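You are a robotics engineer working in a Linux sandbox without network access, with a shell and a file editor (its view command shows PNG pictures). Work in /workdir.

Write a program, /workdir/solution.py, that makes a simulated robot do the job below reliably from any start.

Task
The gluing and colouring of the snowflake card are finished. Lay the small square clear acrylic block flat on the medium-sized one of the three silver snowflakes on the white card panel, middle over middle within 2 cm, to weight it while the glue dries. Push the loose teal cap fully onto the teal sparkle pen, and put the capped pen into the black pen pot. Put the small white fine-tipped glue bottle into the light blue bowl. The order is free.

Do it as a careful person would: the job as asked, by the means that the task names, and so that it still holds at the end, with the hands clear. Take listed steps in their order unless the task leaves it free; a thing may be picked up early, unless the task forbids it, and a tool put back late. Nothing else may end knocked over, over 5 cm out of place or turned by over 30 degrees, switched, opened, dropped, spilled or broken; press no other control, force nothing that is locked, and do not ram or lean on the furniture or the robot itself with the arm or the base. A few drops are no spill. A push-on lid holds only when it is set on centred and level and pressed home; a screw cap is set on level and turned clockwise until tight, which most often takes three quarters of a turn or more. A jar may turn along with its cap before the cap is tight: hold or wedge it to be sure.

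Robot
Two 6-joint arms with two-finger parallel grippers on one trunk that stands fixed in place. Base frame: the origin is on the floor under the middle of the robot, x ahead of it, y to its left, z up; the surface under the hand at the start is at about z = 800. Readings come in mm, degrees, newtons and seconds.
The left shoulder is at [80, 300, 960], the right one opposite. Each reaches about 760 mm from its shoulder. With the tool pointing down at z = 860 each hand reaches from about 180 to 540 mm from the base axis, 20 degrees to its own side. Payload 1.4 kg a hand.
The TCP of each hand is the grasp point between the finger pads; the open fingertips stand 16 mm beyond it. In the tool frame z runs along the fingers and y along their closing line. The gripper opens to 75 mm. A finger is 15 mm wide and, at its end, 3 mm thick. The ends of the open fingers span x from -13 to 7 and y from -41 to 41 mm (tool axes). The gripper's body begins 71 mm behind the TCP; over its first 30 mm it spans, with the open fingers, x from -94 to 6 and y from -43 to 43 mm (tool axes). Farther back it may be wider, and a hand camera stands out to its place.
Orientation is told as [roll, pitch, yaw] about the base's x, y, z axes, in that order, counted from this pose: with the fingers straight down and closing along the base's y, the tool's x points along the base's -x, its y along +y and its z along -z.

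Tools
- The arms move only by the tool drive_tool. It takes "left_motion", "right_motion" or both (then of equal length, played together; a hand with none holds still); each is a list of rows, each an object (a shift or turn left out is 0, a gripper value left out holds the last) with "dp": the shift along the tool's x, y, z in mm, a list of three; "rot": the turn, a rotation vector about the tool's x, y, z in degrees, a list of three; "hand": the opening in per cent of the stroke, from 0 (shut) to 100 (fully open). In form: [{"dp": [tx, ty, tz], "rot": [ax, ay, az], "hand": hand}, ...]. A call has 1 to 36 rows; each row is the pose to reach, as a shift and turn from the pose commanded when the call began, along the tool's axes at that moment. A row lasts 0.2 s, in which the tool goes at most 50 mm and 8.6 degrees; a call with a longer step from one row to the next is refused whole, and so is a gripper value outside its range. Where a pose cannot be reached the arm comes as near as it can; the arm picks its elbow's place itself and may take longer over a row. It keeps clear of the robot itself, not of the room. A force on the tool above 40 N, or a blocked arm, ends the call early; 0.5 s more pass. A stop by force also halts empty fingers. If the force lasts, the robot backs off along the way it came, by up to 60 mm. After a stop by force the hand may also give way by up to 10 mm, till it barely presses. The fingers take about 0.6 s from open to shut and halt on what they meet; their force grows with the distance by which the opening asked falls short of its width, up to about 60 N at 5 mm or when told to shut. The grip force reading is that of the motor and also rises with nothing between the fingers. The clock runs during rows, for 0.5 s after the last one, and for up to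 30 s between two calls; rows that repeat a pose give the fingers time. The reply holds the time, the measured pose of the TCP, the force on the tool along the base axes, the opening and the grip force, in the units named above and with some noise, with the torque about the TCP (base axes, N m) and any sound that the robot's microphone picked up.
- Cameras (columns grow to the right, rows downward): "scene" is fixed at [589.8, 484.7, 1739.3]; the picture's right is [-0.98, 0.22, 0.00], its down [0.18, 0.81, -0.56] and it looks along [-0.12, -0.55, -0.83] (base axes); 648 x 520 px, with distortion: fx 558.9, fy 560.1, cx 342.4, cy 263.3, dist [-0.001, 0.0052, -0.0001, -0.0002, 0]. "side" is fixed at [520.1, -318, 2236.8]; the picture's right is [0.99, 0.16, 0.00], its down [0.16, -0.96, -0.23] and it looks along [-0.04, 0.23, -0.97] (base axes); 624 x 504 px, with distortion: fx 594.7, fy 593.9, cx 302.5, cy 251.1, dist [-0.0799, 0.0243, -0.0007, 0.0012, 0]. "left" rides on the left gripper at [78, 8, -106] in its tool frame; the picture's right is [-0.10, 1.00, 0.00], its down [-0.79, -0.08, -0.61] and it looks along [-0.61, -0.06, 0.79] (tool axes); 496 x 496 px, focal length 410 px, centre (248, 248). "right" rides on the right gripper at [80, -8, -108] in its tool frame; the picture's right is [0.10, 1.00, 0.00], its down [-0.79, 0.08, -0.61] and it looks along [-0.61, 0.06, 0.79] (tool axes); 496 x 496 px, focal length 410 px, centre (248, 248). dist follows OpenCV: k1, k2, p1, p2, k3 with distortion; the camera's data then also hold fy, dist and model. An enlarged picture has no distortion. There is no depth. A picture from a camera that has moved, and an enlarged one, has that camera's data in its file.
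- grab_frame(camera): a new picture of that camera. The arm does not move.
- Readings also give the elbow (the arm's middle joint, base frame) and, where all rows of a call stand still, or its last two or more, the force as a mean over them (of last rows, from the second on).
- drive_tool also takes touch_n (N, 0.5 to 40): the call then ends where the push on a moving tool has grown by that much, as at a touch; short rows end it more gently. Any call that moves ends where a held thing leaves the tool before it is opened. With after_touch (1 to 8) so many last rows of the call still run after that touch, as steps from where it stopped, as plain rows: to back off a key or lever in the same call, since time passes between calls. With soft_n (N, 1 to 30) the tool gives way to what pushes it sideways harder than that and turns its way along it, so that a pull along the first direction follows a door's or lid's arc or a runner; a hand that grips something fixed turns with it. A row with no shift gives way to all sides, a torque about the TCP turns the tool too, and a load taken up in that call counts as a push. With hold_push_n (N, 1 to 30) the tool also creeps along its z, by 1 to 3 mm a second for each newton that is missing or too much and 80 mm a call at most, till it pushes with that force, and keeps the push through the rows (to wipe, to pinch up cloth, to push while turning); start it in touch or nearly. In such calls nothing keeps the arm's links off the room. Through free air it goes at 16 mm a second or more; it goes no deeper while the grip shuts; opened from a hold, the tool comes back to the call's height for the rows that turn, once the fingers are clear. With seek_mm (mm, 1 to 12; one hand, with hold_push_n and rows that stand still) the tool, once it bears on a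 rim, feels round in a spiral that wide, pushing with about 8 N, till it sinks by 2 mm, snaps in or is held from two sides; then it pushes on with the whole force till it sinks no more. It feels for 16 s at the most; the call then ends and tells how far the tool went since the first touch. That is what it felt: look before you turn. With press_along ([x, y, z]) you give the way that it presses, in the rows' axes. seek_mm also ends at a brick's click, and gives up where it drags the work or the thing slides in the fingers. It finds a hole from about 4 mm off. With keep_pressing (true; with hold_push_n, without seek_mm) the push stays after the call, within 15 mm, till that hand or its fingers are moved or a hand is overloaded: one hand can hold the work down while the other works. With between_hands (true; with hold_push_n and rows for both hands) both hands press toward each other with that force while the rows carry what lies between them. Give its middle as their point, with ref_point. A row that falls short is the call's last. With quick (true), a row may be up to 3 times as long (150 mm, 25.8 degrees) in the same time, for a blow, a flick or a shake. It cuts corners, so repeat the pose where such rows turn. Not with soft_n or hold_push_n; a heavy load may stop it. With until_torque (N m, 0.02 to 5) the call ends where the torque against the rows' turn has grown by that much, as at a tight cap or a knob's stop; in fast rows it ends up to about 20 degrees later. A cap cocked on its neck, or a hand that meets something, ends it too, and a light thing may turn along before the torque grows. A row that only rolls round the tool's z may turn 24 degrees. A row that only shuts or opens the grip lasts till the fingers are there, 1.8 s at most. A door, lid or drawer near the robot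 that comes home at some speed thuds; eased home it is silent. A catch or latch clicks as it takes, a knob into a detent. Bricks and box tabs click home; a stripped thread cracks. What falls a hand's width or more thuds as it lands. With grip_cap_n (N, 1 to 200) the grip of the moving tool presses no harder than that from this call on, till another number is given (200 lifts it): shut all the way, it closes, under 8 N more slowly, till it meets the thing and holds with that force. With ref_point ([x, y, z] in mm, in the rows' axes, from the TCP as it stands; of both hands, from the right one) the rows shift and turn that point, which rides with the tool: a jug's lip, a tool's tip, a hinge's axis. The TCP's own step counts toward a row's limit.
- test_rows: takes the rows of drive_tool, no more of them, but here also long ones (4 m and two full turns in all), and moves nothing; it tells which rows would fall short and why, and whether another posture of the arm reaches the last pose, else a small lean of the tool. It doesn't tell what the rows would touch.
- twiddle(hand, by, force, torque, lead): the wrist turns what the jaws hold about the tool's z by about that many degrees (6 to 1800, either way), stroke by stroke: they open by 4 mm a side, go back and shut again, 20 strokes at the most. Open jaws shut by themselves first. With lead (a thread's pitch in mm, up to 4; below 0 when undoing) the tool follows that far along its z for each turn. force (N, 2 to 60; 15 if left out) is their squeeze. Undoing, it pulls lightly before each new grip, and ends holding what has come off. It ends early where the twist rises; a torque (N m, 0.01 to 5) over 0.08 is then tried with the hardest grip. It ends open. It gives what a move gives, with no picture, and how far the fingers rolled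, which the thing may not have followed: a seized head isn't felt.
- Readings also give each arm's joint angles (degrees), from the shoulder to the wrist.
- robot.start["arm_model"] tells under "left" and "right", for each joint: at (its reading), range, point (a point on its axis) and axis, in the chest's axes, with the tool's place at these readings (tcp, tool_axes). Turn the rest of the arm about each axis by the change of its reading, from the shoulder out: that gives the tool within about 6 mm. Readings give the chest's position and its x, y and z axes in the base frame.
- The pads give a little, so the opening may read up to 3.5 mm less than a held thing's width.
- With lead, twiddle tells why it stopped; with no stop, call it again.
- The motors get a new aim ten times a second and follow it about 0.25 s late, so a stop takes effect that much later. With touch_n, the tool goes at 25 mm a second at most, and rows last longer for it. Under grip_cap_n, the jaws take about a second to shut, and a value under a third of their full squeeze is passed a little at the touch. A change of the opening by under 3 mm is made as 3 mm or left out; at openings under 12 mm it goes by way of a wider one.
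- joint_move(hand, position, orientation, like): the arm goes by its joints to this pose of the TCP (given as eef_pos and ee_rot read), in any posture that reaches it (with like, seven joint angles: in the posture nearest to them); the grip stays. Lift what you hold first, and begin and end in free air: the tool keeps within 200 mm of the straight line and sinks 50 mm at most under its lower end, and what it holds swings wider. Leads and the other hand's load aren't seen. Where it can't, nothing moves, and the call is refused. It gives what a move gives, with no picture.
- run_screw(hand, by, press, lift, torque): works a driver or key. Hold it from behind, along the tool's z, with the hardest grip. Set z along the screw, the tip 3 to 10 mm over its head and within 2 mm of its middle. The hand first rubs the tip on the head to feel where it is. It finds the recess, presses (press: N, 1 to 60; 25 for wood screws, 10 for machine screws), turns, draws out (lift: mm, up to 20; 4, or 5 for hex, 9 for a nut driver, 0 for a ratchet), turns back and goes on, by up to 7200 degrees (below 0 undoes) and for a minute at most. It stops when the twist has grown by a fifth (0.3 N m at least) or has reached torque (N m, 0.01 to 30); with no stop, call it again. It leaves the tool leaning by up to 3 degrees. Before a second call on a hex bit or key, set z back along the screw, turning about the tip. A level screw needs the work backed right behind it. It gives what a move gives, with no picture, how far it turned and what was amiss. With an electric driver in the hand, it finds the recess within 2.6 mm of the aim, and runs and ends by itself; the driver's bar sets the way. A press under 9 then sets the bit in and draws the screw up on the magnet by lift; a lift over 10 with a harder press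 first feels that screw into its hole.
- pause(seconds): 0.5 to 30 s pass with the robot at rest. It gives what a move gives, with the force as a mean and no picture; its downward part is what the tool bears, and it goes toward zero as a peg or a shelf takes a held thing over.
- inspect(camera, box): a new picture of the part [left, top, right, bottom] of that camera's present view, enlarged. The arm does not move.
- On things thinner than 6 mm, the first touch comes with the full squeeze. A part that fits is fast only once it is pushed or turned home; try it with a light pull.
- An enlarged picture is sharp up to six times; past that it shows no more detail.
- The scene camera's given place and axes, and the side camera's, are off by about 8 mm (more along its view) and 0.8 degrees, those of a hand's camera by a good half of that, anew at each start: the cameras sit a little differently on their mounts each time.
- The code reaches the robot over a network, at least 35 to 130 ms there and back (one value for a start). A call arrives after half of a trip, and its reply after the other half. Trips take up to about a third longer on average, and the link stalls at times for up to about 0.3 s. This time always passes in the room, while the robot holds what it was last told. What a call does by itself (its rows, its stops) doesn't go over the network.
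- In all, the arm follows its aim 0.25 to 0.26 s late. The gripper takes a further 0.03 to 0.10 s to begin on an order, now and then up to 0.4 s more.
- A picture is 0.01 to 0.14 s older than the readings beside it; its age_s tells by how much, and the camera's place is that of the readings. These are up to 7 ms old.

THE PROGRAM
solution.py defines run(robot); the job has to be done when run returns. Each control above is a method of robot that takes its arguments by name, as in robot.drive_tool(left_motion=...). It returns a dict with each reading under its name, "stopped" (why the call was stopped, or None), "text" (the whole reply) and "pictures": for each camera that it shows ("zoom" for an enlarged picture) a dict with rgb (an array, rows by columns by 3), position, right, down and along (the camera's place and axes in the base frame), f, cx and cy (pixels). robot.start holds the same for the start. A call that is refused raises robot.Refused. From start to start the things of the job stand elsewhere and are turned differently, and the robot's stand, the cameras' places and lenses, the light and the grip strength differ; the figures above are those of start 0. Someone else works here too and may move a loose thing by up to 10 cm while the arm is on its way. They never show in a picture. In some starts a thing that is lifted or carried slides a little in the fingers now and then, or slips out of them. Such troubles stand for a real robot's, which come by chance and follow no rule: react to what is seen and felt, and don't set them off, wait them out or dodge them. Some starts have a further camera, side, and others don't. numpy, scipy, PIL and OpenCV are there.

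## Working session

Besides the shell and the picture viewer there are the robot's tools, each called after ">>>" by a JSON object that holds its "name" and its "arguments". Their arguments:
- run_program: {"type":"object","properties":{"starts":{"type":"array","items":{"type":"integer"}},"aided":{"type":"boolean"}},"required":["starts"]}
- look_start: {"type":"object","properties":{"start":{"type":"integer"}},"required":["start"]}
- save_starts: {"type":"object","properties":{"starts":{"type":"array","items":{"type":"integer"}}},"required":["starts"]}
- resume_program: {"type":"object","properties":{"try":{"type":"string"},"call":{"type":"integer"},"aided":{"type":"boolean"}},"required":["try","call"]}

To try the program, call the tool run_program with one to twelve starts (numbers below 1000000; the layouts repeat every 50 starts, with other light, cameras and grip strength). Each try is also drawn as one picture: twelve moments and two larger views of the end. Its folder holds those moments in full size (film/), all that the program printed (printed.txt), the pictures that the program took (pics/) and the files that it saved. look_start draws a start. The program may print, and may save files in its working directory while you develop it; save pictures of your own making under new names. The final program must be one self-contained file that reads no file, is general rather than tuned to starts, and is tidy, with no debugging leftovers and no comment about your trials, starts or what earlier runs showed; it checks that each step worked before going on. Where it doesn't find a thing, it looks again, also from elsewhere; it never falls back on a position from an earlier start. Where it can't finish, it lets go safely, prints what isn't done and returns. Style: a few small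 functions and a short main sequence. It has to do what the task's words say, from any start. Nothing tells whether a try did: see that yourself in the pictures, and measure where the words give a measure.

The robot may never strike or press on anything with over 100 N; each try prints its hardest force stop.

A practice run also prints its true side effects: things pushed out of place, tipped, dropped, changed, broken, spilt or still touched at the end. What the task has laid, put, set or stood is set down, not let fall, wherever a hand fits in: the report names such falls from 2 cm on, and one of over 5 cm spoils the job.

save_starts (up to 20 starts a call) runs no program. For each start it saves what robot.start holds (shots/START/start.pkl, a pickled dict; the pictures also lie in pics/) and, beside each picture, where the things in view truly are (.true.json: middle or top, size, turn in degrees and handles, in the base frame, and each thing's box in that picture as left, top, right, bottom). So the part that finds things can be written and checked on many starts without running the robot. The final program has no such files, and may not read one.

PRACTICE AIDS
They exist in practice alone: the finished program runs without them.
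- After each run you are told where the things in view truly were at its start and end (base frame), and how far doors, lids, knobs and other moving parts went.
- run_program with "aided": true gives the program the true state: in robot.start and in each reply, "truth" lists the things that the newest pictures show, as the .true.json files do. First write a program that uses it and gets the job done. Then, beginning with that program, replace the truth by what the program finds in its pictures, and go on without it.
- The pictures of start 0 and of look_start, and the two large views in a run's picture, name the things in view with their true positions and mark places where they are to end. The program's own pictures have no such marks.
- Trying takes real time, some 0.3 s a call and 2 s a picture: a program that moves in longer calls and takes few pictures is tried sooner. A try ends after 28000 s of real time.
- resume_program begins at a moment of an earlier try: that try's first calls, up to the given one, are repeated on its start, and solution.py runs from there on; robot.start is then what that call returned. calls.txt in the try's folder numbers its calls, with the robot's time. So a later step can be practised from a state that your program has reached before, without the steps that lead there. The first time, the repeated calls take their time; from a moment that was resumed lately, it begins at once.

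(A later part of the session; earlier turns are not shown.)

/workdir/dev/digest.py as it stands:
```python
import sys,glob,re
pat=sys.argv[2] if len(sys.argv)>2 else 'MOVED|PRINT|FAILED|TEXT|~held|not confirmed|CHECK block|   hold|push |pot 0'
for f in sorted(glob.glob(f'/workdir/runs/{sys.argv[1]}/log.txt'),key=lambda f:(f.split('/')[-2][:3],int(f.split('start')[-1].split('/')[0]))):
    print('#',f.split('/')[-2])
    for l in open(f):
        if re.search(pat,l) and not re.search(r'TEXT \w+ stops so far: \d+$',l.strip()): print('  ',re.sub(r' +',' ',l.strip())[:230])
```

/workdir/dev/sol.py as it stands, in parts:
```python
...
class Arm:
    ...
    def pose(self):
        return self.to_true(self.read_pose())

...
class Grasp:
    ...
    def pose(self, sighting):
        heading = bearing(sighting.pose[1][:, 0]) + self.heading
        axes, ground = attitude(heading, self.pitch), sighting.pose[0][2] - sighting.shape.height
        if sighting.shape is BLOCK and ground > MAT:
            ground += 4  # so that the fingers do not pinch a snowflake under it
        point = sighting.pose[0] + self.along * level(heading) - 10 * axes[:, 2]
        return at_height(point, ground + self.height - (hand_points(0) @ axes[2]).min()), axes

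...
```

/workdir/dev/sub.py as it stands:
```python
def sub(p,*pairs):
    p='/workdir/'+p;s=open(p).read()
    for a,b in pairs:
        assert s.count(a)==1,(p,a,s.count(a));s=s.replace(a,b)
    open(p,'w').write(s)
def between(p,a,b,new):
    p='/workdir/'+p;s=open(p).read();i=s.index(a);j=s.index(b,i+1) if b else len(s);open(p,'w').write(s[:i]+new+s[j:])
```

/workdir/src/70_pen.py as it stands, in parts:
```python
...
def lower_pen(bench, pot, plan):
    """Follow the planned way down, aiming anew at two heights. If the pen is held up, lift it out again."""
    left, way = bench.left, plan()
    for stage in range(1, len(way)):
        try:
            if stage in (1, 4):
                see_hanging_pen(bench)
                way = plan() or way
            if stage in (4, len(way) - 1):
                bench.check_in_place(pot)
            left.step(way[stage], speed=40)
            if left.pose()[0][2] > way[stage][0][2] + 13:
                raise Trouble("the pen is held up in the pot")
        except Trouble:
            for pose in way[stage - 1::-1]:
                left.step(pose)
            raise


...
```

>>> {"name": "run_program", "arguments": {"starts": [213,214,215,216,217,218,219,220,221,222,223,225], "aided": true}}

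```text
start 213: the program ran to its end; ended at 472 s after 338 calls; force stops 0; side effects: none; picture: runs/072_start213/film.png
truly, at the start (base frame, mm): small acrylic block middle [413.0, 16.0, 805.0], turned 103.0 degrees; medium silver snowflake middle [677.0, 53.0, 804.0], turned -88.0 degrees; teal sparkle pen middle [445.0, 149.0, 806.0], turned -90.0 degrees; pen pot middle [465.0, 303.0, 849.0], turned -109.0 degrees; fine-tip glue bottle middle [525.0, -70.0, 812.0], turned -90.0 degrees; blue sorting bowl middle [375.0, -249.0, 821.0], turned -54.0 degrees; pen middle [437.0, 296.0, 875.0], turned 11.0 degrees; pencil middle [444.0, 327.0, 889.0], turned -47.0 degrees; pen middle [455.0, 277.0, 875.0], turned 73.0 degrees; marker pen middle [472.0, 318.0, 871.0], turned -3.0 degrees; pencil middle [486.0, 279.0, 889.0], turned 132.0 degrees; pen middle [493.0, 308.0, 875.0], turned -173.0 degrees; silver sparkle pen middle [614.0, -318.0, 806.0], turned 95.0 degrees; teal pen cap middle [510.0, 180.0, 820.0], turned -90.0 degrees; silver pen cap middle [619.0, -374.0, 806.0], turned 95.0 degrees; gold sparkle pen middle [651.0, -322.0, 806.0], turned 98.0 degrees
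truly, at the end (base frame, mm): small acrylic block middle [679.0, 51.0, 809.0], turned -22.0 degrees; medium silver snowflake middle [677.0, 53.0, 804.0], turned -88.0 degrees; teal sparkle pen middle [462.0, 298.0, 873.0], turned 21.0 degrees; pen pot middle [465.0, 303.0, 849.0], turned -109.0 degrees; fine-tip glue bottle middle [376.0, -246.0, 828.0], turned -27.0 degrees; blue sorting bowl middle [375.0, -249.0, 821.0], turned -54.0 degrees; teal pen cap middle [462.0, 298.0, 929.0], turned -120.0 degrees; pencil middle [444.0, 327.0, 889.0], turned -47.0 degrees; pen middle [437.0, 296.0, 875.0], turned 11.0 degrees; pen middle [455.0, 277.0, 875.0], turned 73.0 degrees; pencil middle [486.0, 279.0, 889.0], turned 132.0 degrees; marker pen middle [472.0, 318.0, 871.0], turned -2.0 degrees; pen middle [493.0, 308.0, 875.0], turned -173.0 degrees; glue nozzle middle [389.0, -211.0, 840.0], turned -27.0 degrees; large acrylic block middle [605.0, 325.0, 806.0], turned -82.0 degrees; silver sparkle pen middle [614.0, -318.0, 806.0], turned 95.0 degrees

start 214: the program ran to its end; ended at 433 s after 293 calls; force stops 0; side effects: none; picture: runs/072_start214/film.png
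truly, at the start (base frame, mm): small acrylic block middle [517.0, 0.0, 805.0], turned -52.0 degrees; medium silver snowflake middle [677.0, -47.0, 804.0], turned -88.0 degrees; teal sparkle pen middle [445.0, 49.0, 806.0], turned -90.0 degrees; pen pot middle [403.0, 256.0, 849.0], turned -120.0 degrees; fine-tip glue bottle middle [525.0, -170.0, 812.0], turned -90.0 degrees; blue sorting bowl middle [484.0, -342.0, 821.0], turned 94.0 degrees; pen middle [431.0, 255.0, 875.0], turned 176.0 degrees; marker pen middle [413.0, 269.0, 871.0], turned -14.0 degrees; pencil middle [419.0, 228.0, 889.0], turned 121.0 degrees; pencil middle [387.0, 283.0, 889.0], turned -58.0 degrees; pen middle [388.0, 232.0, 875.0], turned 62.0 degrees; pen middle [374.0, 255.0, 875.0], turned 0.0 degrees; large acrylic block middle [605.0, 225.0, 806.0], turned -82.0 degrees; white background card middle [620.0, 350.0, 800.0], turned -94.0 degrees; glue nozzle middle [565.0, -170.0, 812.0], turned -90.0 degrees; teal pen cap middle [510.0, 80.0, 820.0], turned -90.0 degrees
truly, at the end (base frame, mm): small acrylic block middle [680.0, -47.0, 809.0], turned -68.0 degrees; medium silver snowflake middle [677.0, -47.0, 804.0], turned -88.0 degrees; teal sparkle pen middle [403.0, 251.0, 873.0], turned -17.0 degrees; pen pot middle [403.0, 256.0, 849.0], turned -120.0 degrees; fine-tip glue bottle middle [484.0, -342.0, 827.0], turned -90.0 degrees; blue sorting bowl middle [484.0, -342.0, 821.0], turned 94.0 degrees; teal pen cap middle [403.0, 251.0, 929.0], turned -61.0 degrees; pencil middle [387.0, 283.0, 889.0], turned -58.0 degrees; pen middle [374.0, 255.0, 875.0], turned 0.0 degrees; pen middle [388.0, 232.0, 875.0], turned 62.0 degrees; pencil middle [419.0, 228.0, 889.0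], turned 121.0 degrees; marker pen middle [413.0, 269.0, 871.0], turned -13.0 degrees; pen middle [431.0, 255.0, 875.0], turned 176.0 degrees; glue nozzle middle [522.0, -342.0, 839.0], turned -90.0 degrees; silver sparkle pen middle [614.0, -418.0, 806.0], turned 95.0 degrees; white background card middle [620.0, 350.0, 800.0], turned -94.0 degrees

start 215: the program ran to its end; ended at 426 s after 324 calls; force stops 0; side effects: none; picture: runs/072_start215/film.png
truly, at the start (base frame, mm): small acrylic block middle [532.0, -19.0, 805.0], turned 152.0 degrees; medium silver snowflake middle [727.0, 3.0, 804.0], turned -88.0 degrees; teal sparkle pen middle [495.0, 99.0, 806.0], turned -90.0 degrees; pen pot middle [491.0, 377.0, 849.0], turned 125.0 degrees; fine-tip glue bottle middle [575.0, -120.0, 812.0], turned -90.0 degrees; blue sorting bowl middle [440.0, -333.0, 821.0], turned 72.0 degrees; pencil middle [459.0, 374.0, 889.0], turned 6.0 degrees; pen middle [479.0, 352.0, 875.0], turned 61.0 degrees; pen middle [475.0, 400.0, 875.0], turned -53.0 degrees; marker pen middle [499.0, 362.0, 871.0], turned -128.0 degrees; pen middle [502.0, 404.0, 875.0], turned -115.0 degrees; pencil middle [523.0, 381.0, 889.0], turned -173.0 degrees; silver sparkle pen middle [664.0, -368.0, 806.0], turned 95.0 degrees; glue nozzle middle [615.0, -120.0, 812.0], turned -90.0 degrees; silver pen cap middle [669.0, -424.0, 806.0], turned 95.0 degrees; teal pen cap middle [560.0, 130.0, 820.0], turned -90.0 degrees
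truly, at the end (base frame, mm): small acrylic block middle [722.0, 4.0, 809.0], turned 155.0 degrees; medium silver snowflake middle [727.0, 3.0, 804.0], turned -88.0 degrees; teal sparkle pen middle [489.0, 377.0, 873.0], turned -12.0 degrees; pen pot middle [491.0, 377.0, 849.0], turned 125.0 degrees; fine-tip glue bottle middle [444.0, -330.0, 828.0], turned -67.0 degrees; blue sorting bowl middle [440.0, -333.0, 821.0], turned 71.0 degrees; teal pen cap middle [489.0, 377.0, 929.0], turned -38.0 degrees; pencil middle [459.0, 374.0, 889.0], turned 6.0 degrees; pen middle [479.0, 352.0, 875.0], turned 61.0 degrees; pen middle [475.0, 400.0, 875.0], turned -53.0 degrees; marker pen middle [499.0, 362.0, 871.0], turned -128.0 degrees; pen middle [502.0, 404.0, 875.0], turned -115.0 degrees; pencil middle [523.0, 381.0, 889.0], turned -173.0 degrees; glue nozzle middle [476.0, -311.0, 841.0], turned -67.0 degrees

start 216: the program ran to its end; ended at 441 s after 290 calls; force stops 0; side effects: none; picture: runs/072_start216/film.png
truly, at the start (base frame, mm): small acrylic block middle [526.0, -96.0, 805.0], turned 8.0 degrees; medium silver snowflake middle [677.0, -47.0, 804.0], turned -88.0 degrees; teal sparkle pen middle [445.0, 49.0, 806.0], turned -90.0 degrees; pen pot middle [374.0, 235.0, 849.0], turned -42.0 degrees; fine-tip glue bottle middle [525.0, -170.0, 812.0], turned -90.0 degrees; blue sorting bowl middle [485.0, -263.0, 821.0], turned -174.0 degrees; pencil middle [404.0, 245.0, 889.0], turned -161.0 degrees; pen middle [381.0, 262.0, 875.0], turned -106.0 degrees; pen middle [394.0, 215.0, 875.0], turned 140.0 degrees; marker pen middle [363.0, 248.0, 871.0], turned 64.0 degrees; large acrylic block middle [605.0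, 225.0, 806.0], turned -82.0 degrees; white background card middle [620.0, 350.0, 800.0], turned -94.0 degrees; pen middle [369.0, 207.0, 875.0], turned 78.0 degrees; pencil middle [344.0, 225.0, 889.0], turned 20.0 degrees; glue nozzle middle [565.0, -170.0, 812.0], turned -90.0 degrees; teal pen cap middle [510.0, 80.0, 820.0], turned -90.0 degrees
truly, at the end (base frame, mm): small acrylic block middle [679.0, -47.0, 809.0], turned 23.0 degrees; medium silver snowflake middle [677.0, -47.0, 804.0], turned -88.0 degrees; teal sparkle pen middle [381.0, 229.0, 873.0], turned -101.0 degrees; pen pot middle [374.0, 235.0, 849.0], turned -42.0 degrees; fine-tip glue bottle middle [485.0, -264.0, 827.0], turned -90.0 degrees; blue sorting bowl middle [485.0, -263.0, 821.0], turned -174.0 degrees; teal pen cap middle [381.0, 229.0, 929.0], turned -134.0 degrees; pencil middle [344.0, 225.0, 889.0], turned 20.0 degrees; pen middle [381.0, 262.0, 875.0], turned -106.0 degrees; pencil middle [404.0, 245.0, 889.0], turned -161.0 degrees; marker pen middle [363.0, 248.0, 871.0], turned 64.0 degrees; pen middle [369.0, 207.0, 875.0], turned 78.0 degrees; pen middle [394.0, 215.0, 875.0], turned 140.0 degrees; glue nozzle middle [523.0, -264.0, 839.0], turned -90.0 degrees; silver sparkle pen middle [614.0, -418.0, 806.0], turned 95.0 degrees; large acrylic block middle [605.0, 225.0, 806.0], turned -82.0 degrees

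start 217: the program ran to its end; ended at 412 s after 288 calls; force stops 0; side effects: none; picture: runs/072_start217/film.png
truly, at the start (base frame, mm): small acrylic block middle [503.0, 108.0, 805.0], turned -76.0 degrees; medium silver snowflake middle [677.0, 53.0, 804.0], turned -88.0 degrees; teal sparkle pen middle [445.0, 149.0, 806.0], turned -90.0 degrees; pen pot middle [459.0, 315.0, 849.0], turned -40.0 degrees; fine-tip glue bottle middle [525.0, -70.0, 812.0], turned -90.0 degrees; blue sorting bowl middle [367.0, -214.0, 821.0], turned 139.0 degrees; pencil middle [429.0, 304.0, 889.0], turned 22.0 degrees; marker pen middle [448.0, 327.0, 871.0], turned 67.0 degrees; pen middle [455.0, 287.0, 875.0], turned 80.0 degrees; pen middle [465.0, 343.0, 875.0], turned -104.0 degrees; pen middle [480.0, 296.0, 875.0], turned 142.0 degrees; pencil middle [489.0, 326.0, 889.0], turned -159.0 degrees; silver sparkle pen middle [614.0, -318.0, 806.0], turned 95.0 degrees; silver pen cap middle [619.0, -374.0, 806.0], turned 95.0 degrees; teal pen cap middle [510.0, 180.0, 820.0], turned -90.0 degrees; gold sparkle pen middle [651.0, -322.0, 806.0], turned 98.0 degrees
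truly, at the end (base frame, mm): small acrylic block middle [683.0, 50.0, 809.0], turned -112.0 degrees; medium silver snowflake middle [677.0, 53.0, 804.0], turned -88.0 degrees; teal sparkle pen middle [462.0, 313.0, 873.0], turned -39.0 degrees; pen pot middle [459.0, 315.0, 849.0], turned -40.0 degrees; fine-tip glue bottle middle [366.0, -215.0, 827.0], turned -21.0 degrees; blue sorting bowl middle [367.0, -214.0, 821.0], turned 139.0 degrees; teal pen cap middle [462.0, 313.0, 929.0], turned -171.0 degrees; pencil middle [429.0, 303.0, 889.0], turned 22.0 degrees; marker pen middle [448.0, 327.0, 871.0], turned 67.0 degrees; pen middle [455.0, 287.0, 875.0], turned 80.0 degrees; pen middle [465.0, 343.0, 875.0], turned -104.0 degrees; pencil middle [489.0, 326.0, 889.0], turned -159.0 degrees; pen middle [480.0, 296.0, 875.0], turned 142.0 degrees; glue nozzle middle [379.0, -179.0, 839.0], turned -21.0 degrees; large acrylic block middle [605.0, 325.0, 806.0], turned -82.0 degrees; silver sparkle pen middle [614.0, -318.0, 806.0], turned 95.0 degrees

start 218: the program ran to its end; ended at 406 s after 286 calls; force stops 0; side effects: none; picture: runs/072_start218/film.png
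truly, at the start (base frame, mm): small acrylic block middle [452.0, 110.0, 805.0], turned -46.0 degrees; medium silver snowflake middle [627.0, 53.0, 804.0], turned -88.0 degrees; teal sparkle pen middle [395.0, 149.0, 806.0], turned -90.0 degrees; pen pot middle [394.0, 325.0, 849.0], turned 103.0 degrees; fine-tip glue bottle middle [475.0, -70.0, 812.0], turned -90.0 degrees; blue sorting bowl middle [417.0, -237.0, 821.0], turned 9.0 degrees; pencil middle [425.0, 316.0, 889.0], turned 165.0 degrees; large acrylic block middle [555.0, 325.0, 806.0], turned -82.0 degrees; pen middle [414.0, 346.0, 875.0], turned -137.0 degrees; marker pen middle [396.0, 308.0, 871.0], turned -150.0 degrees; pen middle [388.0, 353.0, 875.0], turned -75.0 degrees; pen middle [373.0, 306.0, 875.0], turned 39.0 degrees; teal pen cap middle [460.0, 180.0, 820.0], turned -90.0 degrees; pencil middle [363.0, 334.0, 889.0], turned -16.0 degrees; cream note card middle [655.0, 325.0, 800.0], turned -87.0 degrees; silver sparkle pen middle [564.0, -318.0, 806.0], turned 95.0 degrees
truly, at the end (base frame, mm): small acrylic block middle [630.0, 51.0, 809.0], turned -114.0 degrees; medium silver snowflake middle [627.0, 53.0, 804.0], turned -88.0 degrees; teal sparkle pen middle [397.0, 327.0, 873.0], turned -11.0 degrees; pen pot middle [394.0, 325.0, 849.0], turned 103.0 degrees; fine-tip glue bottle middle [415.0, -237.0, 827.0], turned -41.0 degrees; blue sorting bowl middle [417.0, -237.0, 821.0], turned 9.0 degrees; teal pen cap middle [397.0, 327.0, 929.0], turned -172.0 degrees; pencil middle [363.0, 334.0, 889.0], turned -16.0 degrees; pen middle [373.0, 306.0, 875.0], turned 39.0 degrees; pen middle [388.0, 353.0, 875.0], turned -75.0 degrees; pencil middle [425.0, 316.0,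 889.0], turned 165.0 degrees; pen middle [414.0, 346.0, 875.0], turned -137.0 degrees; marker pen middle [396.0, 308.0, 871.0], turned -150.0 degrees; glue nozzle middle [439.0, -207.0, 839.0], turned -41.0 degrees; large acrylic block middle [555.0, 325.0, 806.0], turned -82.0 degrees; silver sparkle pen middle [564.0, -318.0, 806.0], turned 95.0 degrees

start 219: the program ran to its end; ended at 424 s after 300 calls; force stops 0; side effects: none; picture: runs/072_start219/film.png
truly, at the start (base frame, mm): small acrylic block middle [452.0, -12.0, 805.0], turned 69.0 degrees; medium silver snowflake middle [627.0, 3.0, 804.0], turned -88.0 degrees; teal sparkle pen middle [395.0, 99.0, 806.0], turned -90.0 degrees; pen pot middle [380.0, 329.0, 849.0], turned -158.0 degrees; fine-tip glue bottle middle [475.0, -120.0, 812.0], turned -90.0 degrees; blue sorting bowl middle [433.0, -360.0, 821.0], turned -144.0 degrees; large acrylic block middle [555.0, 275.0, 806.0], turned -82.0 degrees; pen middle [402.0, 311.0, 875.0], turned 138.0 degrees; marker pen middle [396.0, 333.0, 871.0], turned -51.0 degrees; pencil middle [376.0, 297.0, 889.0], turned 83.0 degrees; pencil middle [384.0, 361.0, 889.0], turned -96.0 degrees; white background card middle [570.0, 400.0, 800.0], turned -94.0 degrees; pen middle [354.0, 319.0, 875.0], turned 24.0 degrees; pen middle [357.0, 346.0, 875.0], turned -38.0 degrees; cream note card middle [655.0, 275.0, 800.0], turned -87.0 degrees; teal pen cap middle [460.0, 130.0, 820.0], turned -90.0 degrees
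truly, at the end (base frame, mm): small acrylic block middle [631.0, 2.0, 809.0], turned 153.0 degrees; medium silver snowflake middle [627.0, 3.0, 804.0], turned -88.0 degrees; teal sparkle pen middle [379.0, 326.0, 873.0], turned 0.0 degrees; pen pot middle [380.0, 329.0, 849.0], turned -158.0 degrees; fine-tip glue bottle middle [433.0, -359.0, 828.0], turned -60.0 degrees; blue sorting bowl middle [433.0, -360.0, 821.0], turned -144.0 degrees; teal pen cap middle [379.0, 326.0, 929.0], turned -36.0 degrees; pencil middle [384.0, 361.0, 889.0], turned -96.0 degrees; pencil middle [376.0, 297.0, 889.0], turned 83.0 degrees; pen middle [357.0, 346.0, 875.0], turned -38.0 degrees; pen middle [354.0, 319.0, 875.0], turned 24.0 degrees; pen middle [402.0, 311.0, 875.0], turned 138.0 degrees; marker pen middle [396.0, 333.0, 871.0], turned -51.0 degrees; glue nozzle middle [466.0, -341.0, 839.0], turned -60.0 degrees; silver sparkle pen middle [564.0, -368.0, 806.0], turned 95.0 degrees; large acrylic block middle [555.0, 275.0, 806.0], turned -82.0 degrees

start 220: the program ran to its end; ended at 424 s after 289 calls; force stops 0; side effects: none; picture: runs/072_start220/film.png
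truly, at the start (base frame, mm): small acrylic block middle [475.0, 83.0, 805.0], turned 99.0 degrees; medium silver snowflake middle [677.0, 103.0, 804.0], turned -88.0 degrees; teal sparkle pen middle [445.0, 199.0, 806.0], turned -90.0 degrees; pen pot middle [485.0, 388.0, 849.0], turned 61.0 degrees; fine-tip glue bottle middle [525.0, -20.0, 812.0], turned -90.0 degrees; blue sorting bowl middle [504.0, -270.0, 821.0], turned 77.0 degrees; pen middle [457.0, 388.0, 875.0], turned -3.0 degrees; marker pen middle [475.0, 375.0, 871.0], turned 168.0 degrees; pencil middle [502.0, 361.0, 889.0], turned 123.0 degrees; pencil middle [468.0, 415.0, 889.0], turned -58.0 degrees; pen middle [514.0, 390.0, 875.0], turned -179.0 degrees; teal pen cap middle [510.0, 230.0, 820.0], turned -90.0 degrees; pen middle [499.0, 412.0, 875.0], turned -117.0 degrees; silver sparkle pen middle [614.0, -268.0, 806.0], turned 95.0 degrees; large acrylic block middle [605.0, 375.0, 806.0], turned -82.0 degrees; silver pen cap middle [619.0, -324.0, 806.0], turned 95.0 degrees
truly, at the end (base frame, mm): small acrylic block middle [679.0, 101.0, 809.0], turned 72.0 degrees; medium silver snowflake middle [677.0, 103.0, 804.0], turned -88.0 degrees; teal sparkle pen middle [490.0, 390.0, 873.0], turned 42.0 degrees; pen pot middle [485.0, 388.0, 849.0], turned 61.0 degrees; fine-tip glue bottle middle [505.0, -271.0, 827.0], turned -90.0 degrees; blue sorting bowl middle [504.0, -270.0, 821.0], turned 77.0 degrees; teal pen cap middle [490.0, 390.0, 929.0], turned -50.0 degrees; pen middle [457.0, 388.0, 875.0], turned -3.0 degrees; pencil middle [468.0, 415.0, 889.0], turned -58.0 degrees; pencil middle [502.0, 361.0, 889.0], turned 123.0 degrees; marker pen middle [475.0, 375.0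, 871.0], turned 168.0 degrees; pen middle [499.0, 412.0, 875.0], turned -117.0 degrees; pen middle [514.0, 390.0, 875.0], turned -179.0 degrees; glue nozzle middle [543.0, -271.0, 839.0], turned -90.0 degrees; large acrylic block middle [605.0, 375.0, 806.0], turned -82.0 degrees; medium snowflake die middle [595.0, -425.0, 800.0], turned -90.0 degrees

start 221: the program ran to its end; ended at 475 s after 314 calls; force stops 0; side effects: none; picture: runs/072_start221/film.png
truly, at the start (base frame, mm): small acrylic block middle [387.0, -25.0, 805.0], turned 49.0 degrees; medium silver snowflake middle [627.0, 3.0, 804.0], turned -88.0 degrees; teal sparkle pen middle [395.0, 99.0, 806.0], turned -90.0 degrees; pen pot middle [399.0, 345.0, 849.0], turned -41.0 degrees; fine-tip glue bottle middle [475.0, -120.0, 812.0], turned -90.0 degrees; blue sorting bowl middle [362.0, -256.0, 821.0], turned 175.0 degrees; pen middle [420.0, 326.0, 875.0], turned 141.0 degrees; pencil middle [429.0, 356.0, 889.0], turned -160.0 degrees; large acrylic block middle [555.0, 275.0, 806.0], turned -82.0 degrees; pen middle [395.0, 317.0, 875.0], turned 79.0 degrees; pen middle [405.0, 373.0, 875.0], turned -105.0 degrees; marker pen middle [388.0, 358.0, 871.0], turned 66.0 degrees; pencil middle [369.0, 334.0, 889.0], turned 21.0 degrees; white background card middle [570.0, 400.0, 800.0], turned -94.0 degrees; cream note card middle [655.0, 275.0, 800.0], turned -87.0 degrees; teal pen cap middle [460.0, 130.0, 820.0], turned -90.0 degrees
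truly, at the end (base frame, mm): small acrylic block middle [627.0, 4.0, 809.0], turned 62.0 degrees; medium silver snowflake middle [627.0, 3.0, 804.0], turned -88.0 degrees; teal sparkle pen middle [404.0, 340.0, 873.0], turned -50.0 degrees; pen pot middle [399.0, 345.0, 849.0], turned -41.0 degrees; fine-tip glue bottle middle [362.0, -256.0, 827.0], turned -21.0 degrees; blue sorting bowl middle [362.0, -256.0, 821.0], turned 175.0 degrees; teal pen cap middle [404.0, 340.0, 929.0], turned -85.0 degrees; pencil middle [369.0, 334.0, 889.0], turned 21.0 degrees; pen middle [395.0, 317.0, 875.0], turned 79.0 degrees; pencil middle [429.0, 356.0, 889.0], turned -160.0 degrees; pen middle [405.0, 373.0, 875.0], turned -105.0 degrees; marker pen middle [388.0, 358.0, 871.0], turned 66.0 degrees; pen middle [420.0, 326.0, 875.0], turned 141.0 degrees; glue nozzle middle [375.0, -220.0, 839.0], turned -21.0 degrees; silver sparkle pen middle [564.0, -368.0, 806.0], turned 95.0 degrees; large acrylic block middle [555.0, 275.0, 806.0], turned -82.0 degrees

start 222: the program ran to its end; ended at 459 s after 302 calls; force stops 0; side effects: none; picture: runs/072_start222/film.png
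truly, at the start (base frame, mm): small acrylic block middle [399.0, 65.0, 805.0], turned -174.0 degrees; medium silver snowflake middle [627.0, 103.0, 804.0], turned -88.0 degrees; teal sparkle pen middle [395.0, 199.0, 806.0], turned -90.0 degrees; pen pot middle [435.0, 481.0, 849.0], turned 177.0 degrees; fine-tip glue bottle middle [475.0, -20.0, 812.0], turned -90.0 degrees; blue sorting bowl middle [367.0, -212.0, 821.0], turned -24.0 degrees; pencil middle [418.0, 454.0, 889.0], turned 58.0 degrees; pen middle [447.0, 455.0, 875.0], turned 113.0 degrees; pen middle [407.0, 484.0, 875.0], turned -1.0 degrees; marker pen middle [451.0, 478.0, 871.0], turned -77.0 degrees; silver sparkle pen middle [564.0, -268.0, 806.0], turned 95.0 degrees; silver pen cap middle [569.0, -324.0, 806.0], turned 95.0 degrees; large acrylic block middle [555.0, 375.0, 806.0], turned -82.0 degrees; pen middle [421.0, 506.0, 875.0], turned -63.0 degrees; pencil middle [452.0, 508.0, 889.0], turned -121.0 degrees; gold sparkle pen middle [601.0, -272.0, 806.0], turned 98.0 degrees
truly, at the end (base frame, mm): small acrylic block middle [628.0, 102.0, 809.0], turned 160.0 degrees; medium silver snowflake middle [627.0, 103.0, 804.0], turned -88.0 degrees; teal sparkle pen middle [435.0, 482.0, 873.0], turned -25.0 degrees; pen pot middle [435.0, 481.0, 849.0], turned 177.0 degrees; fine-tip glue bottle middle [366.0, -213.0, 827.0], turned -14.0 degrees; blue sorting bowl middle [367.0, -212.0, 821.0], turned -24.0 degrees; glue nozzle middle [373.0, -175.0, 838.0], turned -14.0 degrees; teal pen cap middle [435.0, 482.0, 929.0], turned -37.0 degrees; pen middle [407.0, 484.0, 875.0], turned -1.0 degrees; pencil middle [418.0, 454.0, 889.0], turned 58.0 degrees; pen middle [421.0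, 506.0, 875.0], turned -63.0 degrees; pencil middle [452.0, 508.0, 889.0], turned -121.0 degrees; pen middle [447.0, 455.0, 875.0], turned 113.0 degrees; marker pen middle [451.0, 478.0, 871.0], turned -77.0 degrees; medium snowflake die middle [545.0, -425.0, 800.0], turned -90.0 degrees; silver pen cap middle [569.0, -324.0, 806.0], turned 95.0 degrees
truly, parts that move: die press crank turns from 0 (shut) to 1440 (open) degrees: 0 at the start, 0 to 0 on the way, 0 at the end

start 223: the program ran to its end; ended at 427 s after 292 calls; force stops 0; side effects: none; picture: runs/072_start223/film.png
truly, at the start (base frame, mm): small acrylic block middle [496.0, 95.0, 805.0], turned 100.0 degrees; medium silver snowflake middle [677.0, 53.0, 804.0], turned -88.0 degrees; teal sparkle pen middle [445.0, 149.0, 806.0], turned -90.0 degrees; pen pot middle [477.0, 382.0, 849.0], turned 26.0 degrees; fine-tip glue bottle middle [525.0, -70.0, 812.0], turned -90.0 degrees; blue sorting bowl middle [377.0, -157.0, 821.0], turned -167.0 degrees; marker pen middle [461.0, 377.0, 871.0], turned 132.0 degrees; pencil middle [475.0, 350.0, 889.0], turned 88.0 degrees; pen middle [454.0, 399.0, 875.0], turned -38.0 degrees; pen middle [501.0, 367.0, 875.0], turned 146.0 degrees; pencil middle [479.0, 414.0, 889.0], turned -93.0 degrees; pen middle [503.0, 393.0, 875.0], turned -152.0 degrees; silver sparkle pen middle [614.0, -318.0, 806.0], turned 95.0 degrees; teal pen cap middle [510.0, 180.0, 820.0], turned -90.0 degrees; silver pen cap middle [619.0, -374.0, 806.0], turned 95.0 degrees; gold sparkle pen middle [651.0, -322.0, 806.0], turned 98.0 degrees
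truly, at the end (base frame, mm): small acrylic block middle [678.0, 51.0, 809.0], turned 67.0 degrees; medium silver snowflake middle [677.0, 53.0, 804.0], turned -88.0 degrees; teal sparkle pen middle [482.0, 383.0, 873.0], turned -12.0 degrees; pen pot middle [477.0, 382.0, 849.0], turned 26.0 degrees; fine-tip glue bottle middle [377.0, -158.0, 827.0], turned -10.0 degrees; blue sorting bowl middle [377.0, -157.0, 821.0], turned -167.0 degrees; teal pen cap middle [482.0, 383.0, 929.0], turned -39.0 degrees; pencil middle [475.0, 350.0, 889.0], turned 88.0 degrees; pen middle [454.0, 399.0, 875.0], turned -38.0 degrees; marker pen middle [461.0, 377.0, 871.0], turned 132.0 degrees; pencil middle [479.0, 414.0, 889.0], turned -93.0 degrees; pen middle [501.0, 367.0, 875.0], turned 146.0 degrees; pen middle [503.0, 393.0, 875.0], turned -152.0 degrees; glue nozzle middle [384.0, -121.0, 839.0], turned -10.0 degrees; large acrylic block middle [605.0, 325.0, 806.0], turned -82.0 degrees; silver sparkle pen middle [614.0, -318.0, 806.0], turned 95.0 degrees

start 225: the program ran to its end; ended at 577 s after 406 calls; force stops 0; side effects: none; picture: runs/072_start225/film.png
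truly, at the start (base frame, mm): small acrylic block middle [558.0, -5.0, 805.0], turned 165.0 degrees; medium silver snowflake middle [727.0, 53.0, 804.0], turned -88.0 degrees; teal sparkle pen middle [495.0, 149.0, 806.0], turned -90.0 degrees; pen pot middle [545.0, 379.0, 849.0], turned 73.0 degrees; fine-tip glue bottle middle [575.0, -70.0, 812.0], turned -90.0 degrees; blue sorting bowl middle [483.0, -210.0, 821.0], turned 47.0 degrees; pen middle [517.0, 373.0, 875.0], turned 9.0 degrees; marker pen middle [538.0, 364.0, 871.0], turned 180.0 degrees; pencil middle [523.0, 402.0, 889.0], turned -46.0 degrees; pencil middle [567.0, 356.0, 889.0], turned 135.0 degrees; pen middle [554.0, 406.0, 875.0], turned -105.0 degrees; pen middle [573.0, 387.0, 875.0], turned -167.0 degrees; teal pen cap middle [560.0, 180.0, 820.0], turned -90.0 degrees; large acrylic block middle [655.0, 325.0, 806.0], turned -82.0 degrees; silver sparkle pen middle [664.0, -318.0, 806.0], turned 95.0 degrees; silver pen cap middle [669.0, -374.0, 806.0], turned 95.0 degrees
truly, at the end (base frame, mm): small acrylic block middle [718.0, 57.0, 809.0], turned 160.0 degrees; medium silver snowflake middle [727.0, 53.0, 804.0], turned -88.0 degrees; teal sparkle pen middle [547.0, 382.0, 873.0], turned 1.0 degrees; pen pot middle [545.0, 379.0, 849.0], turned 73.0 degrees; fine-tip glue bottle middle [487.0, -210.0, 828.0], turned -89.0 degrees; blue sorting bowl middle [483.0, -210.0, 821.0], turned 47.0 degrees; teal pen cap middle [547.0, 382.0, 929.0], turned -26.0 degrees; pencil middle [523.0, 402.0, 889.0], turned -46.0 degrees; pen middle [517.0, 373.0, 875.0], turned 9.0 degrees; marker pen middle [539.0, 354.0, 872.0], turned 96.0 degrees; pencil middle [567.0, 356.0, 889.0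], turned 135.0 degrees; pen middle [554.0, 406.0, 875.0], turned -105.0 degrees; pen middle [573.0, 387.0, 875.0], turned -167.0 degrees; glue nozzle middle [525.0, -210.0, 841.0], turned -89.0 degrees
```

```bash
cd /workdir; python3 dev/digest.py '072*' 'MOVED|PRINT|CRASH|TEXT|CHECK block|CHECK low' | grep -v "joint 4 at its end"; cut -c1-260 runs/072_start225/log.txt | sed -n 1,200p | grep -n -i -E "pot|hold pen|marker|==" | head -60
```

```text
# 072_start213
   407s PRINT Setback: the block had slid in the fingers.
   CHECK low 9.2 true (10.0, 0)
   CHECK block 0.5 seen [ 1.8 -1.1 5. ] true [ 2. -2. 5.]
   472s PRINT Done.
# 072_start214
   ~MOVED small acrylic block [517. 0. 805.] -> [489. -78. 805.] yaw -60.0 tilt 0 between 132s and 142s
   CHECK low 6.1 true (5.0, 0)
   CHECK block 0.33 seen [2.6 0.7 5. ] true [3. 0. 5.]
   432s PRINT Done.
# 072_start215
   CHECK low 5.3 true (6.0, 6)
   CHECK block 0.42 seen [-4.5 2.1 5. ] true [-5. 1. 5.]
   426s PRINT Done.
# 072_start216
   CHECK low 8.6 true (8.0, 0)
   CHECK block 0.55 seen [2.5 0.2 5. ] true [2. 0. 5.]
   441s PRINT Done.
# 072_start217
   CHECK low 8.5 true (8.0, 0)
   CHECK block 0.5 seen [ 6.3 -2.1 5. ] true [ 6. -3. 5.]
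   411s PRINT Done.
# 072_start218
   CHECK low 8.5 true (7.0, 0)
   CHECK block 0.55 seen [ 2.3 -1.3 5. ] true [ 3. -2. 5.]
   406s PRINT Done.
# 072_start219
   CHECK low 8.6 true (8.0, 1)
   CHECK block 0.33 seen [ 3.7 -1.6 5. ] true [ 4. -1. 5.]
   424s PRINT Done.
# 072_start220
   CHECK low 5.1 true (3.0, 0)
   CHECK block 0.62 seen [ 2. -1.6 5. ] true [ 2. -2. 5.]
   424s PRINT Done.
# 072_start221
   407s PRINT Setback: the block had slid in the fingers.
   CHECK low 7.2 true (7.0, 0)
   CHECK block 0.51 seen [-0.6 1.3 5. ] true [0. 1. 5.]
   474s PRINT Done.
# 072_start222
   CHECK low 6.5 true (8.0, 1)
   CHECK block 0.56 seen [1.4 0.2 5. ] true [ 1. -1. 5.]
   459s PRINT Done.
# 072_start223
   CHECK low 7.7 true (7.0, 0)
   CHECK block 0.45 seen [ 0.4 -1.4 5. ] true [ 1. -2. 5.]
   427s PRINT Done.
# 072_start225
   403s PRINT Setback: the pen is held up in the pot.
   ~MOVED marker pen [538. 364. 871.] -> [539. 354. 872.] yaw 96.0 tilt 90 between 431s and 442s
   TEXT left stopped in row 4 (left hand): the held thing left the tool; the commanded pose is now the measured one
   466s PRINT Setback: left hand: stopped in row 4 (left hand): the held thing left the tool; the commanded pose is now the measured one.
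   502s PRINT Setback: the left hand misses the block.
   ~MOVED small acrylic block [549. -2. 805.] -> [534. 82. 805.] yaw 166.0 tilt 0 between 490s and 515s
   CHECK low 11.8 true (9.0, 8)
   CHECK block 0.43 seen [-9.2 5.3 5. ] true [-9. 4. 5.]
   577s PRINT Done.
1:12s inspect scene pen pot@[560. 389. 898.]/0:0.62 -> pen pot@[560. 389. 898.]/0:0.63 cpu0.1
2:185s inspect scene pen pot@[560. 389. 898.]/0:0.63 -> pen pot@[547.5 381.  898. ]/0:0.62 cpu0.1
10:== get_ready 185s [-14. -31. 108.  61.  81. -11.] [-15. -32. 109.  62.  80. -11.]
11:  pen pot 0.62 [2.5 2. ] 0
29:== put_glue_in_bowl 238s [-14. -31. 108.  61.  81. -11.] [ 14.  14. 119.   5. 100.   9.]
40:== pass_pen 296s [-13. -28. 108.  64.  79. -16.] [14.  6. 71. 65. 99. 10.]
49:== cap_pen 369s [ 2. 47. 59. 68. 19. 46.] [-16. -30. 109.  62.  78. -12.]
50:376s inspect scene pen pot@[547.5 381.  898. ]/0:0.62 -> pen pot@[548. 381. 898.]/0:0.63 cpu0.1
51:   hold pen [0.45, 0.54] [-0.4 -0.7  2.6  0.   1.7  0.9]
52:   hold pen [0.49, 0.47] [-0.6  1.1 -0.9  0.   0.7 -0.2]
53:  pot 5 est butt [  6.1   9.9 136.1] true butt [  8.9  11.5 136.6] mid [ -1.   9. 206.]
54:  potmiss 2/0 1/-0 1/2 1/0 1/-0 1/2 2/-16 2/14
55:403s PRINT Setback: the pen is held up in the pot.
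56:410s inspect scene pen pot@[548. 381. 898.]/0:0.63 -> pen pot@[547.5 381.  898. ]/0:0.62 cpu0.1
57:   hold pen [0.49, 0.57] [ 0.5 -1.1  0.   0.   0.3  0. ]
58:   hold pen [0.43, 0.5] [-0.5  1.8  1.1  0.   0.4  0.3]
59:  pot 5 est butt [ -5.1  12.4 136.7] true butt [ -2.6  12.2 137.6] mid [-10.  11. 207.]
60:  pot 13 est butt [-2.3  3.4  7.1] true butt [2.2 3.  9.9] mid [ 1.  3. 78.]
61:  potmiss 1/1 1/-0 1/0 2/1 0/-1 1/-1 1/-2 1/-13 0/5 2/5 0/-1 1/-1
62:   ~MOVED marker pen [538. 364. 871.] -> [539. 354. 872.] yaw 96.0 tilt 90 between 431s and 442s
63:442s inspect scene pen pot@[547.5 381.  898. ]/0:0.62 -> pen pot@[547.5 381.  898. ]/0:0.53 cpu0.1
65:== put_pen_in_pot 442s [-12. -27. 107.  64.  81. -16.] [-16. -30. 109.  62.  79. -12.]
94:== lay_block_on_flake 577s [-13. -28. 107.  64.  79. -17.] [-16. -30. 109.  62.  78. -12.]
```

```bash
cd /workdir; python3 - <<'E'
import glob,re
n=0
for f in sorted(glob.glob('runs/0[4-7]*/log.txt')):
    t=open(f).read()
    for m in re.finditer(r'potmiss (.*)',t):
        z=[float(x.split('/')[1]) for x in m.group(1).split()]
        n+=1
        if z and (max(map(abs,z))>7 or len(z)<12): print(f.split('/')[1],m.group(1),'HELD' if 'held up' in t else '', 'MARKER' if 'MOVED marker' in t else '')
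print(n)
E
grep -l "MOVED marker" runs/0[4-7]*/log.txt
```

```text
runs/047_start87/log.txt
runs/050_start34/log.txt
runs/050_start84/log.txt
runs/051_start34/log.txt
runs/051_start84/log.txt
runs/060_start139/log.txt
runs/062_start139/log.txt
runs/072_start225/log.txtTraceback (most recent call last):
  File "<stdin>", line 6, in <module>
IndexError: list index out of range
```

```bash
cd /workdir; python3 - <<'E'
import glob,re
n=0
for f in sorted(glob.glob('runs/0[4-7]*/log.txt')):
    t=open(f).read()
    for m in re.finditer(r'potmiss (.*)',t):
        if '/' not in m.group(1): continue
        z=[float(x.split('/')[1]) for x in m.group(1).split()]
        n+=1
        if z and (max(map(abs,z))>7 or len(z)<12): print(f.split('/')[1],m.group(1),'HELD' if 'held up' in t else '', 'MARKER' if 'MOVED marker' in t else '')
print(n)
E
grep -H -E "MOVED (marker|pencil|pen )" runs/0[4-7]*/log.txt | cut -c1-200
```

```text
057_start101 3/-1 2/2 1/1 3/-8 1/-1 1/0 1/0 1/0 1/-1 1/3 0/1 1/3  
057_start102 2/-2 1/3 2/0 0/0 2/-8 1/-1 1/1 1/-0 1/0 2/3 1/-0 1/3  
058_start115 0/-2 2/2 0/-1 2/-8 1/1 1/-0 1/-1 0/-0 1/0 1/0 1/0 1/2  
059_start120 3/1 1/1 1/1 3/-9 0/2 0/0 1/-0 1/-1 1/1 1/-1 1/4 2/4  
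059_start125 2/-7 3/7 1/-1 1/1 1/1 1/-2 0/-12 2/6 2/7 2/-3 0/-6 1/-0  
060_start131 1/-0 2/1 1/-1 1/1 0/0 2/-9 1/1 0/0 1/-0 1/2 1/0 1/5  
060_start138 1/-2 1/4 0/-1 2/-12 1/3 1/-1 1/-0 1/-0 1/0 0/1 1/3 0/1  
060_start152 3/4 1/-3 1/0 1/-2 1/1 2/-8 0/2 1/-0 0/-1 1/1 1/-1 1/1  
061_start156 2/2 1/-1 1/-1 1/0 1/2 1/-9 0/-1 0/-1 1/0 0/1 1/0 1/1  
061_start70 1/1 1/-0 1/0 1/-0 2/-8 1/0 1/0 2/1 1/-1 1/1 1/2 1/2  
062_start74 2/3 1/-1 1/0 2/-8 0/1 1/1 1/-0 0/-0 1/1 2/1 0/-0 2/0  
064_start126 0/-3 1/2 1/-1 1/1 1/2 2/-8 0/0 0/-1 0/0 1/-1 0/-0 1/1  
064_start167 2/-2 1/2 1/0 1/2 0/1 2/-8 1/0 1/0 1/2 1/1 1/-1 0/1  
066_start170 2/0 2/-3 0/1 1/-0 1/-8 0/1 1/-0 1/-0 1/1 1/-1 1/-1 1/2  
066_start172 3/-5 1/3 0/0 1/-1 2/-8 1/2 2/-1 1/2 1/-0 2/0 2/4 1/2  
066_start175 0/2 2/1 1/-3 0/3 1/-16 1/12 1/5 1/2 1/-10 1/8 3/-1 1/-7  
070_start181 1/1 1/-1 1/1 1/2 3/-9 0/1 0/0 0/-0 1/0 1/0 1/-0 1/5  
070_start182 2/0 1/0 1/3 0/1 2/-10 1/-0 0/0 1/1 1/-1 0/2 0/0 0/1  
070_start183 2/-2 1/0 0/1 1/0 3/-8 1/1 2/2 0/-2 2/-0 1/2 2/-2 0/8  
070_start188 1/0 2/5 1/2 2/-9 0/-0 1/0 1/0 1/-2 2/1 1/-1 1/1 1/4  
071_start201 1/-1 1/3 1/-0 3/-8 1/0 1/1 0/-0 1/0 0/-0 1/-1 1/5 0/-1  
071_start202 1/-1 0/2 1/0 1/-1 2/-10 1/3 1/-2 3/1 1/2 1/-2 2/3 1/0  
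071_start205 3/3 0/-1 1/2 3/-8 1/2 1/-0 2/1 0/0 1/1 1/-0 1/1 1/1  
071_start206 2/-3 2/6 1/1 1/-3 3/-9 1/4 1/-1 0/0 1/1 0/-1 1/-0 1/3  
071_start210 3/-3 1/0 0/1 1/-2 1/-8 1/0 1/-1 0/-0 1/0 0/1 1/2 1/2  
072_start213 3/2 0/0 3/-9 0/1 0/2 1/-2 1/0 1/0 1/0 1/-1 1/3 1/3  
072_start225 2/0 1/-0 1/2 1/0 1/-0 1/2 2/-16 2/14 HELD MARKER
072_start225 1/1 1/-0 1/0 2/1 0/-1 1/-1 1/-2 1/-13 0/5 2/5 0/-1 1/-1 HELD MARKER
128
runs/047_start87/log.txt:   ~MOVED marker pen [442. 311. 871.] -> [455. 313. 871.] yaw -20.0 tilt 90 between 351s and 362s
runs/050_start34/log.txt:   ~MOVED pen pot [393. 289. 849.] -> [397. 288. 851.] yaw 154.0 tilt 4 between 465s and 475s
runs/050_start34/log.txt:   ~MOVED marker pen [407. 280. 871.] -> [424. 278. 872.] yaw -170.0 tilt 91 between 465s and 475s
runs/050_start34/log.txt:   ~MOVED pen pot [397. 288. 851.] -> [394. 289. 849.] yaw 154.0 tilt 0 between 475s and 482s
runs/050_start34/log.txt:   ~MOVED marker pen [424. 278. 872.] -> [410. 279. 872.] yaw -18.0 tilt 90 between 475s and 482s
runs/050_start84/log.txt:   ~MOVED marker pen [407. 280. 871.] -> [398. 276. 871.] yaw 6.0 tilt 89 between 442s and 451s
runs/050_start84/log.txt:   ~MOVED marker pen [398. 276. 871.] -> [387. 284. 866.] yaw -12.0 tilt 108 between 451s and 459s
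runs/051_start34/log.txt:   ~MOVED marker pen [407. 280. 871.] -> [417. 276. 871.] yaw -94.0 tilt 90 between 419s and 428s
runs/051_start84/log.txt:   ~MOVED marker pen [407. 280. 871.] -> [416. 278. 872.] yaw -105.0 tilt 90 between 420s and 430s
runs/060_start139/log.txt:   ~MOVED marker pen [448. 292. 871.] -> [453. 285. 872.] yaw 125.0 tilt 86 between 343s and 352s
runs/062_start139/log.txt:   ~MOVED marker pen [448. 292. 871.] -> [463. 297. 871.] yaw -122.0 tilt 100 between 473s and 482s
runs/072_start225/log.txt:   ~MOVED marker pen [538. 364. 871.] -> [539. 354. 872.] yaw 96.0 tilt 90 between 431s and 442s
```

```bash
cd /workdir; python3 - <<'E'
import sys; sys.path.insert(0,'dev')
from sub import sub
sub('src/70_pen.py',
("""    left, way = bench.left, plan()
    for stage in range(1, len(way)):""","""    left, way, lag = bench.left, plan(), 0
    for stage in range(1, len(way)):"""),
("""            if left.pose()[0][2] > way[stage][0][2] + 13:
""","""            rebound, lag = max(-lag, 0), left.pose()[0][2] - way[stage][0][2]
            if lag > 13 + rebound:
"""))
E
dev/build.sh m_g.py
```

```text
UNDEFINED tweak in run
```

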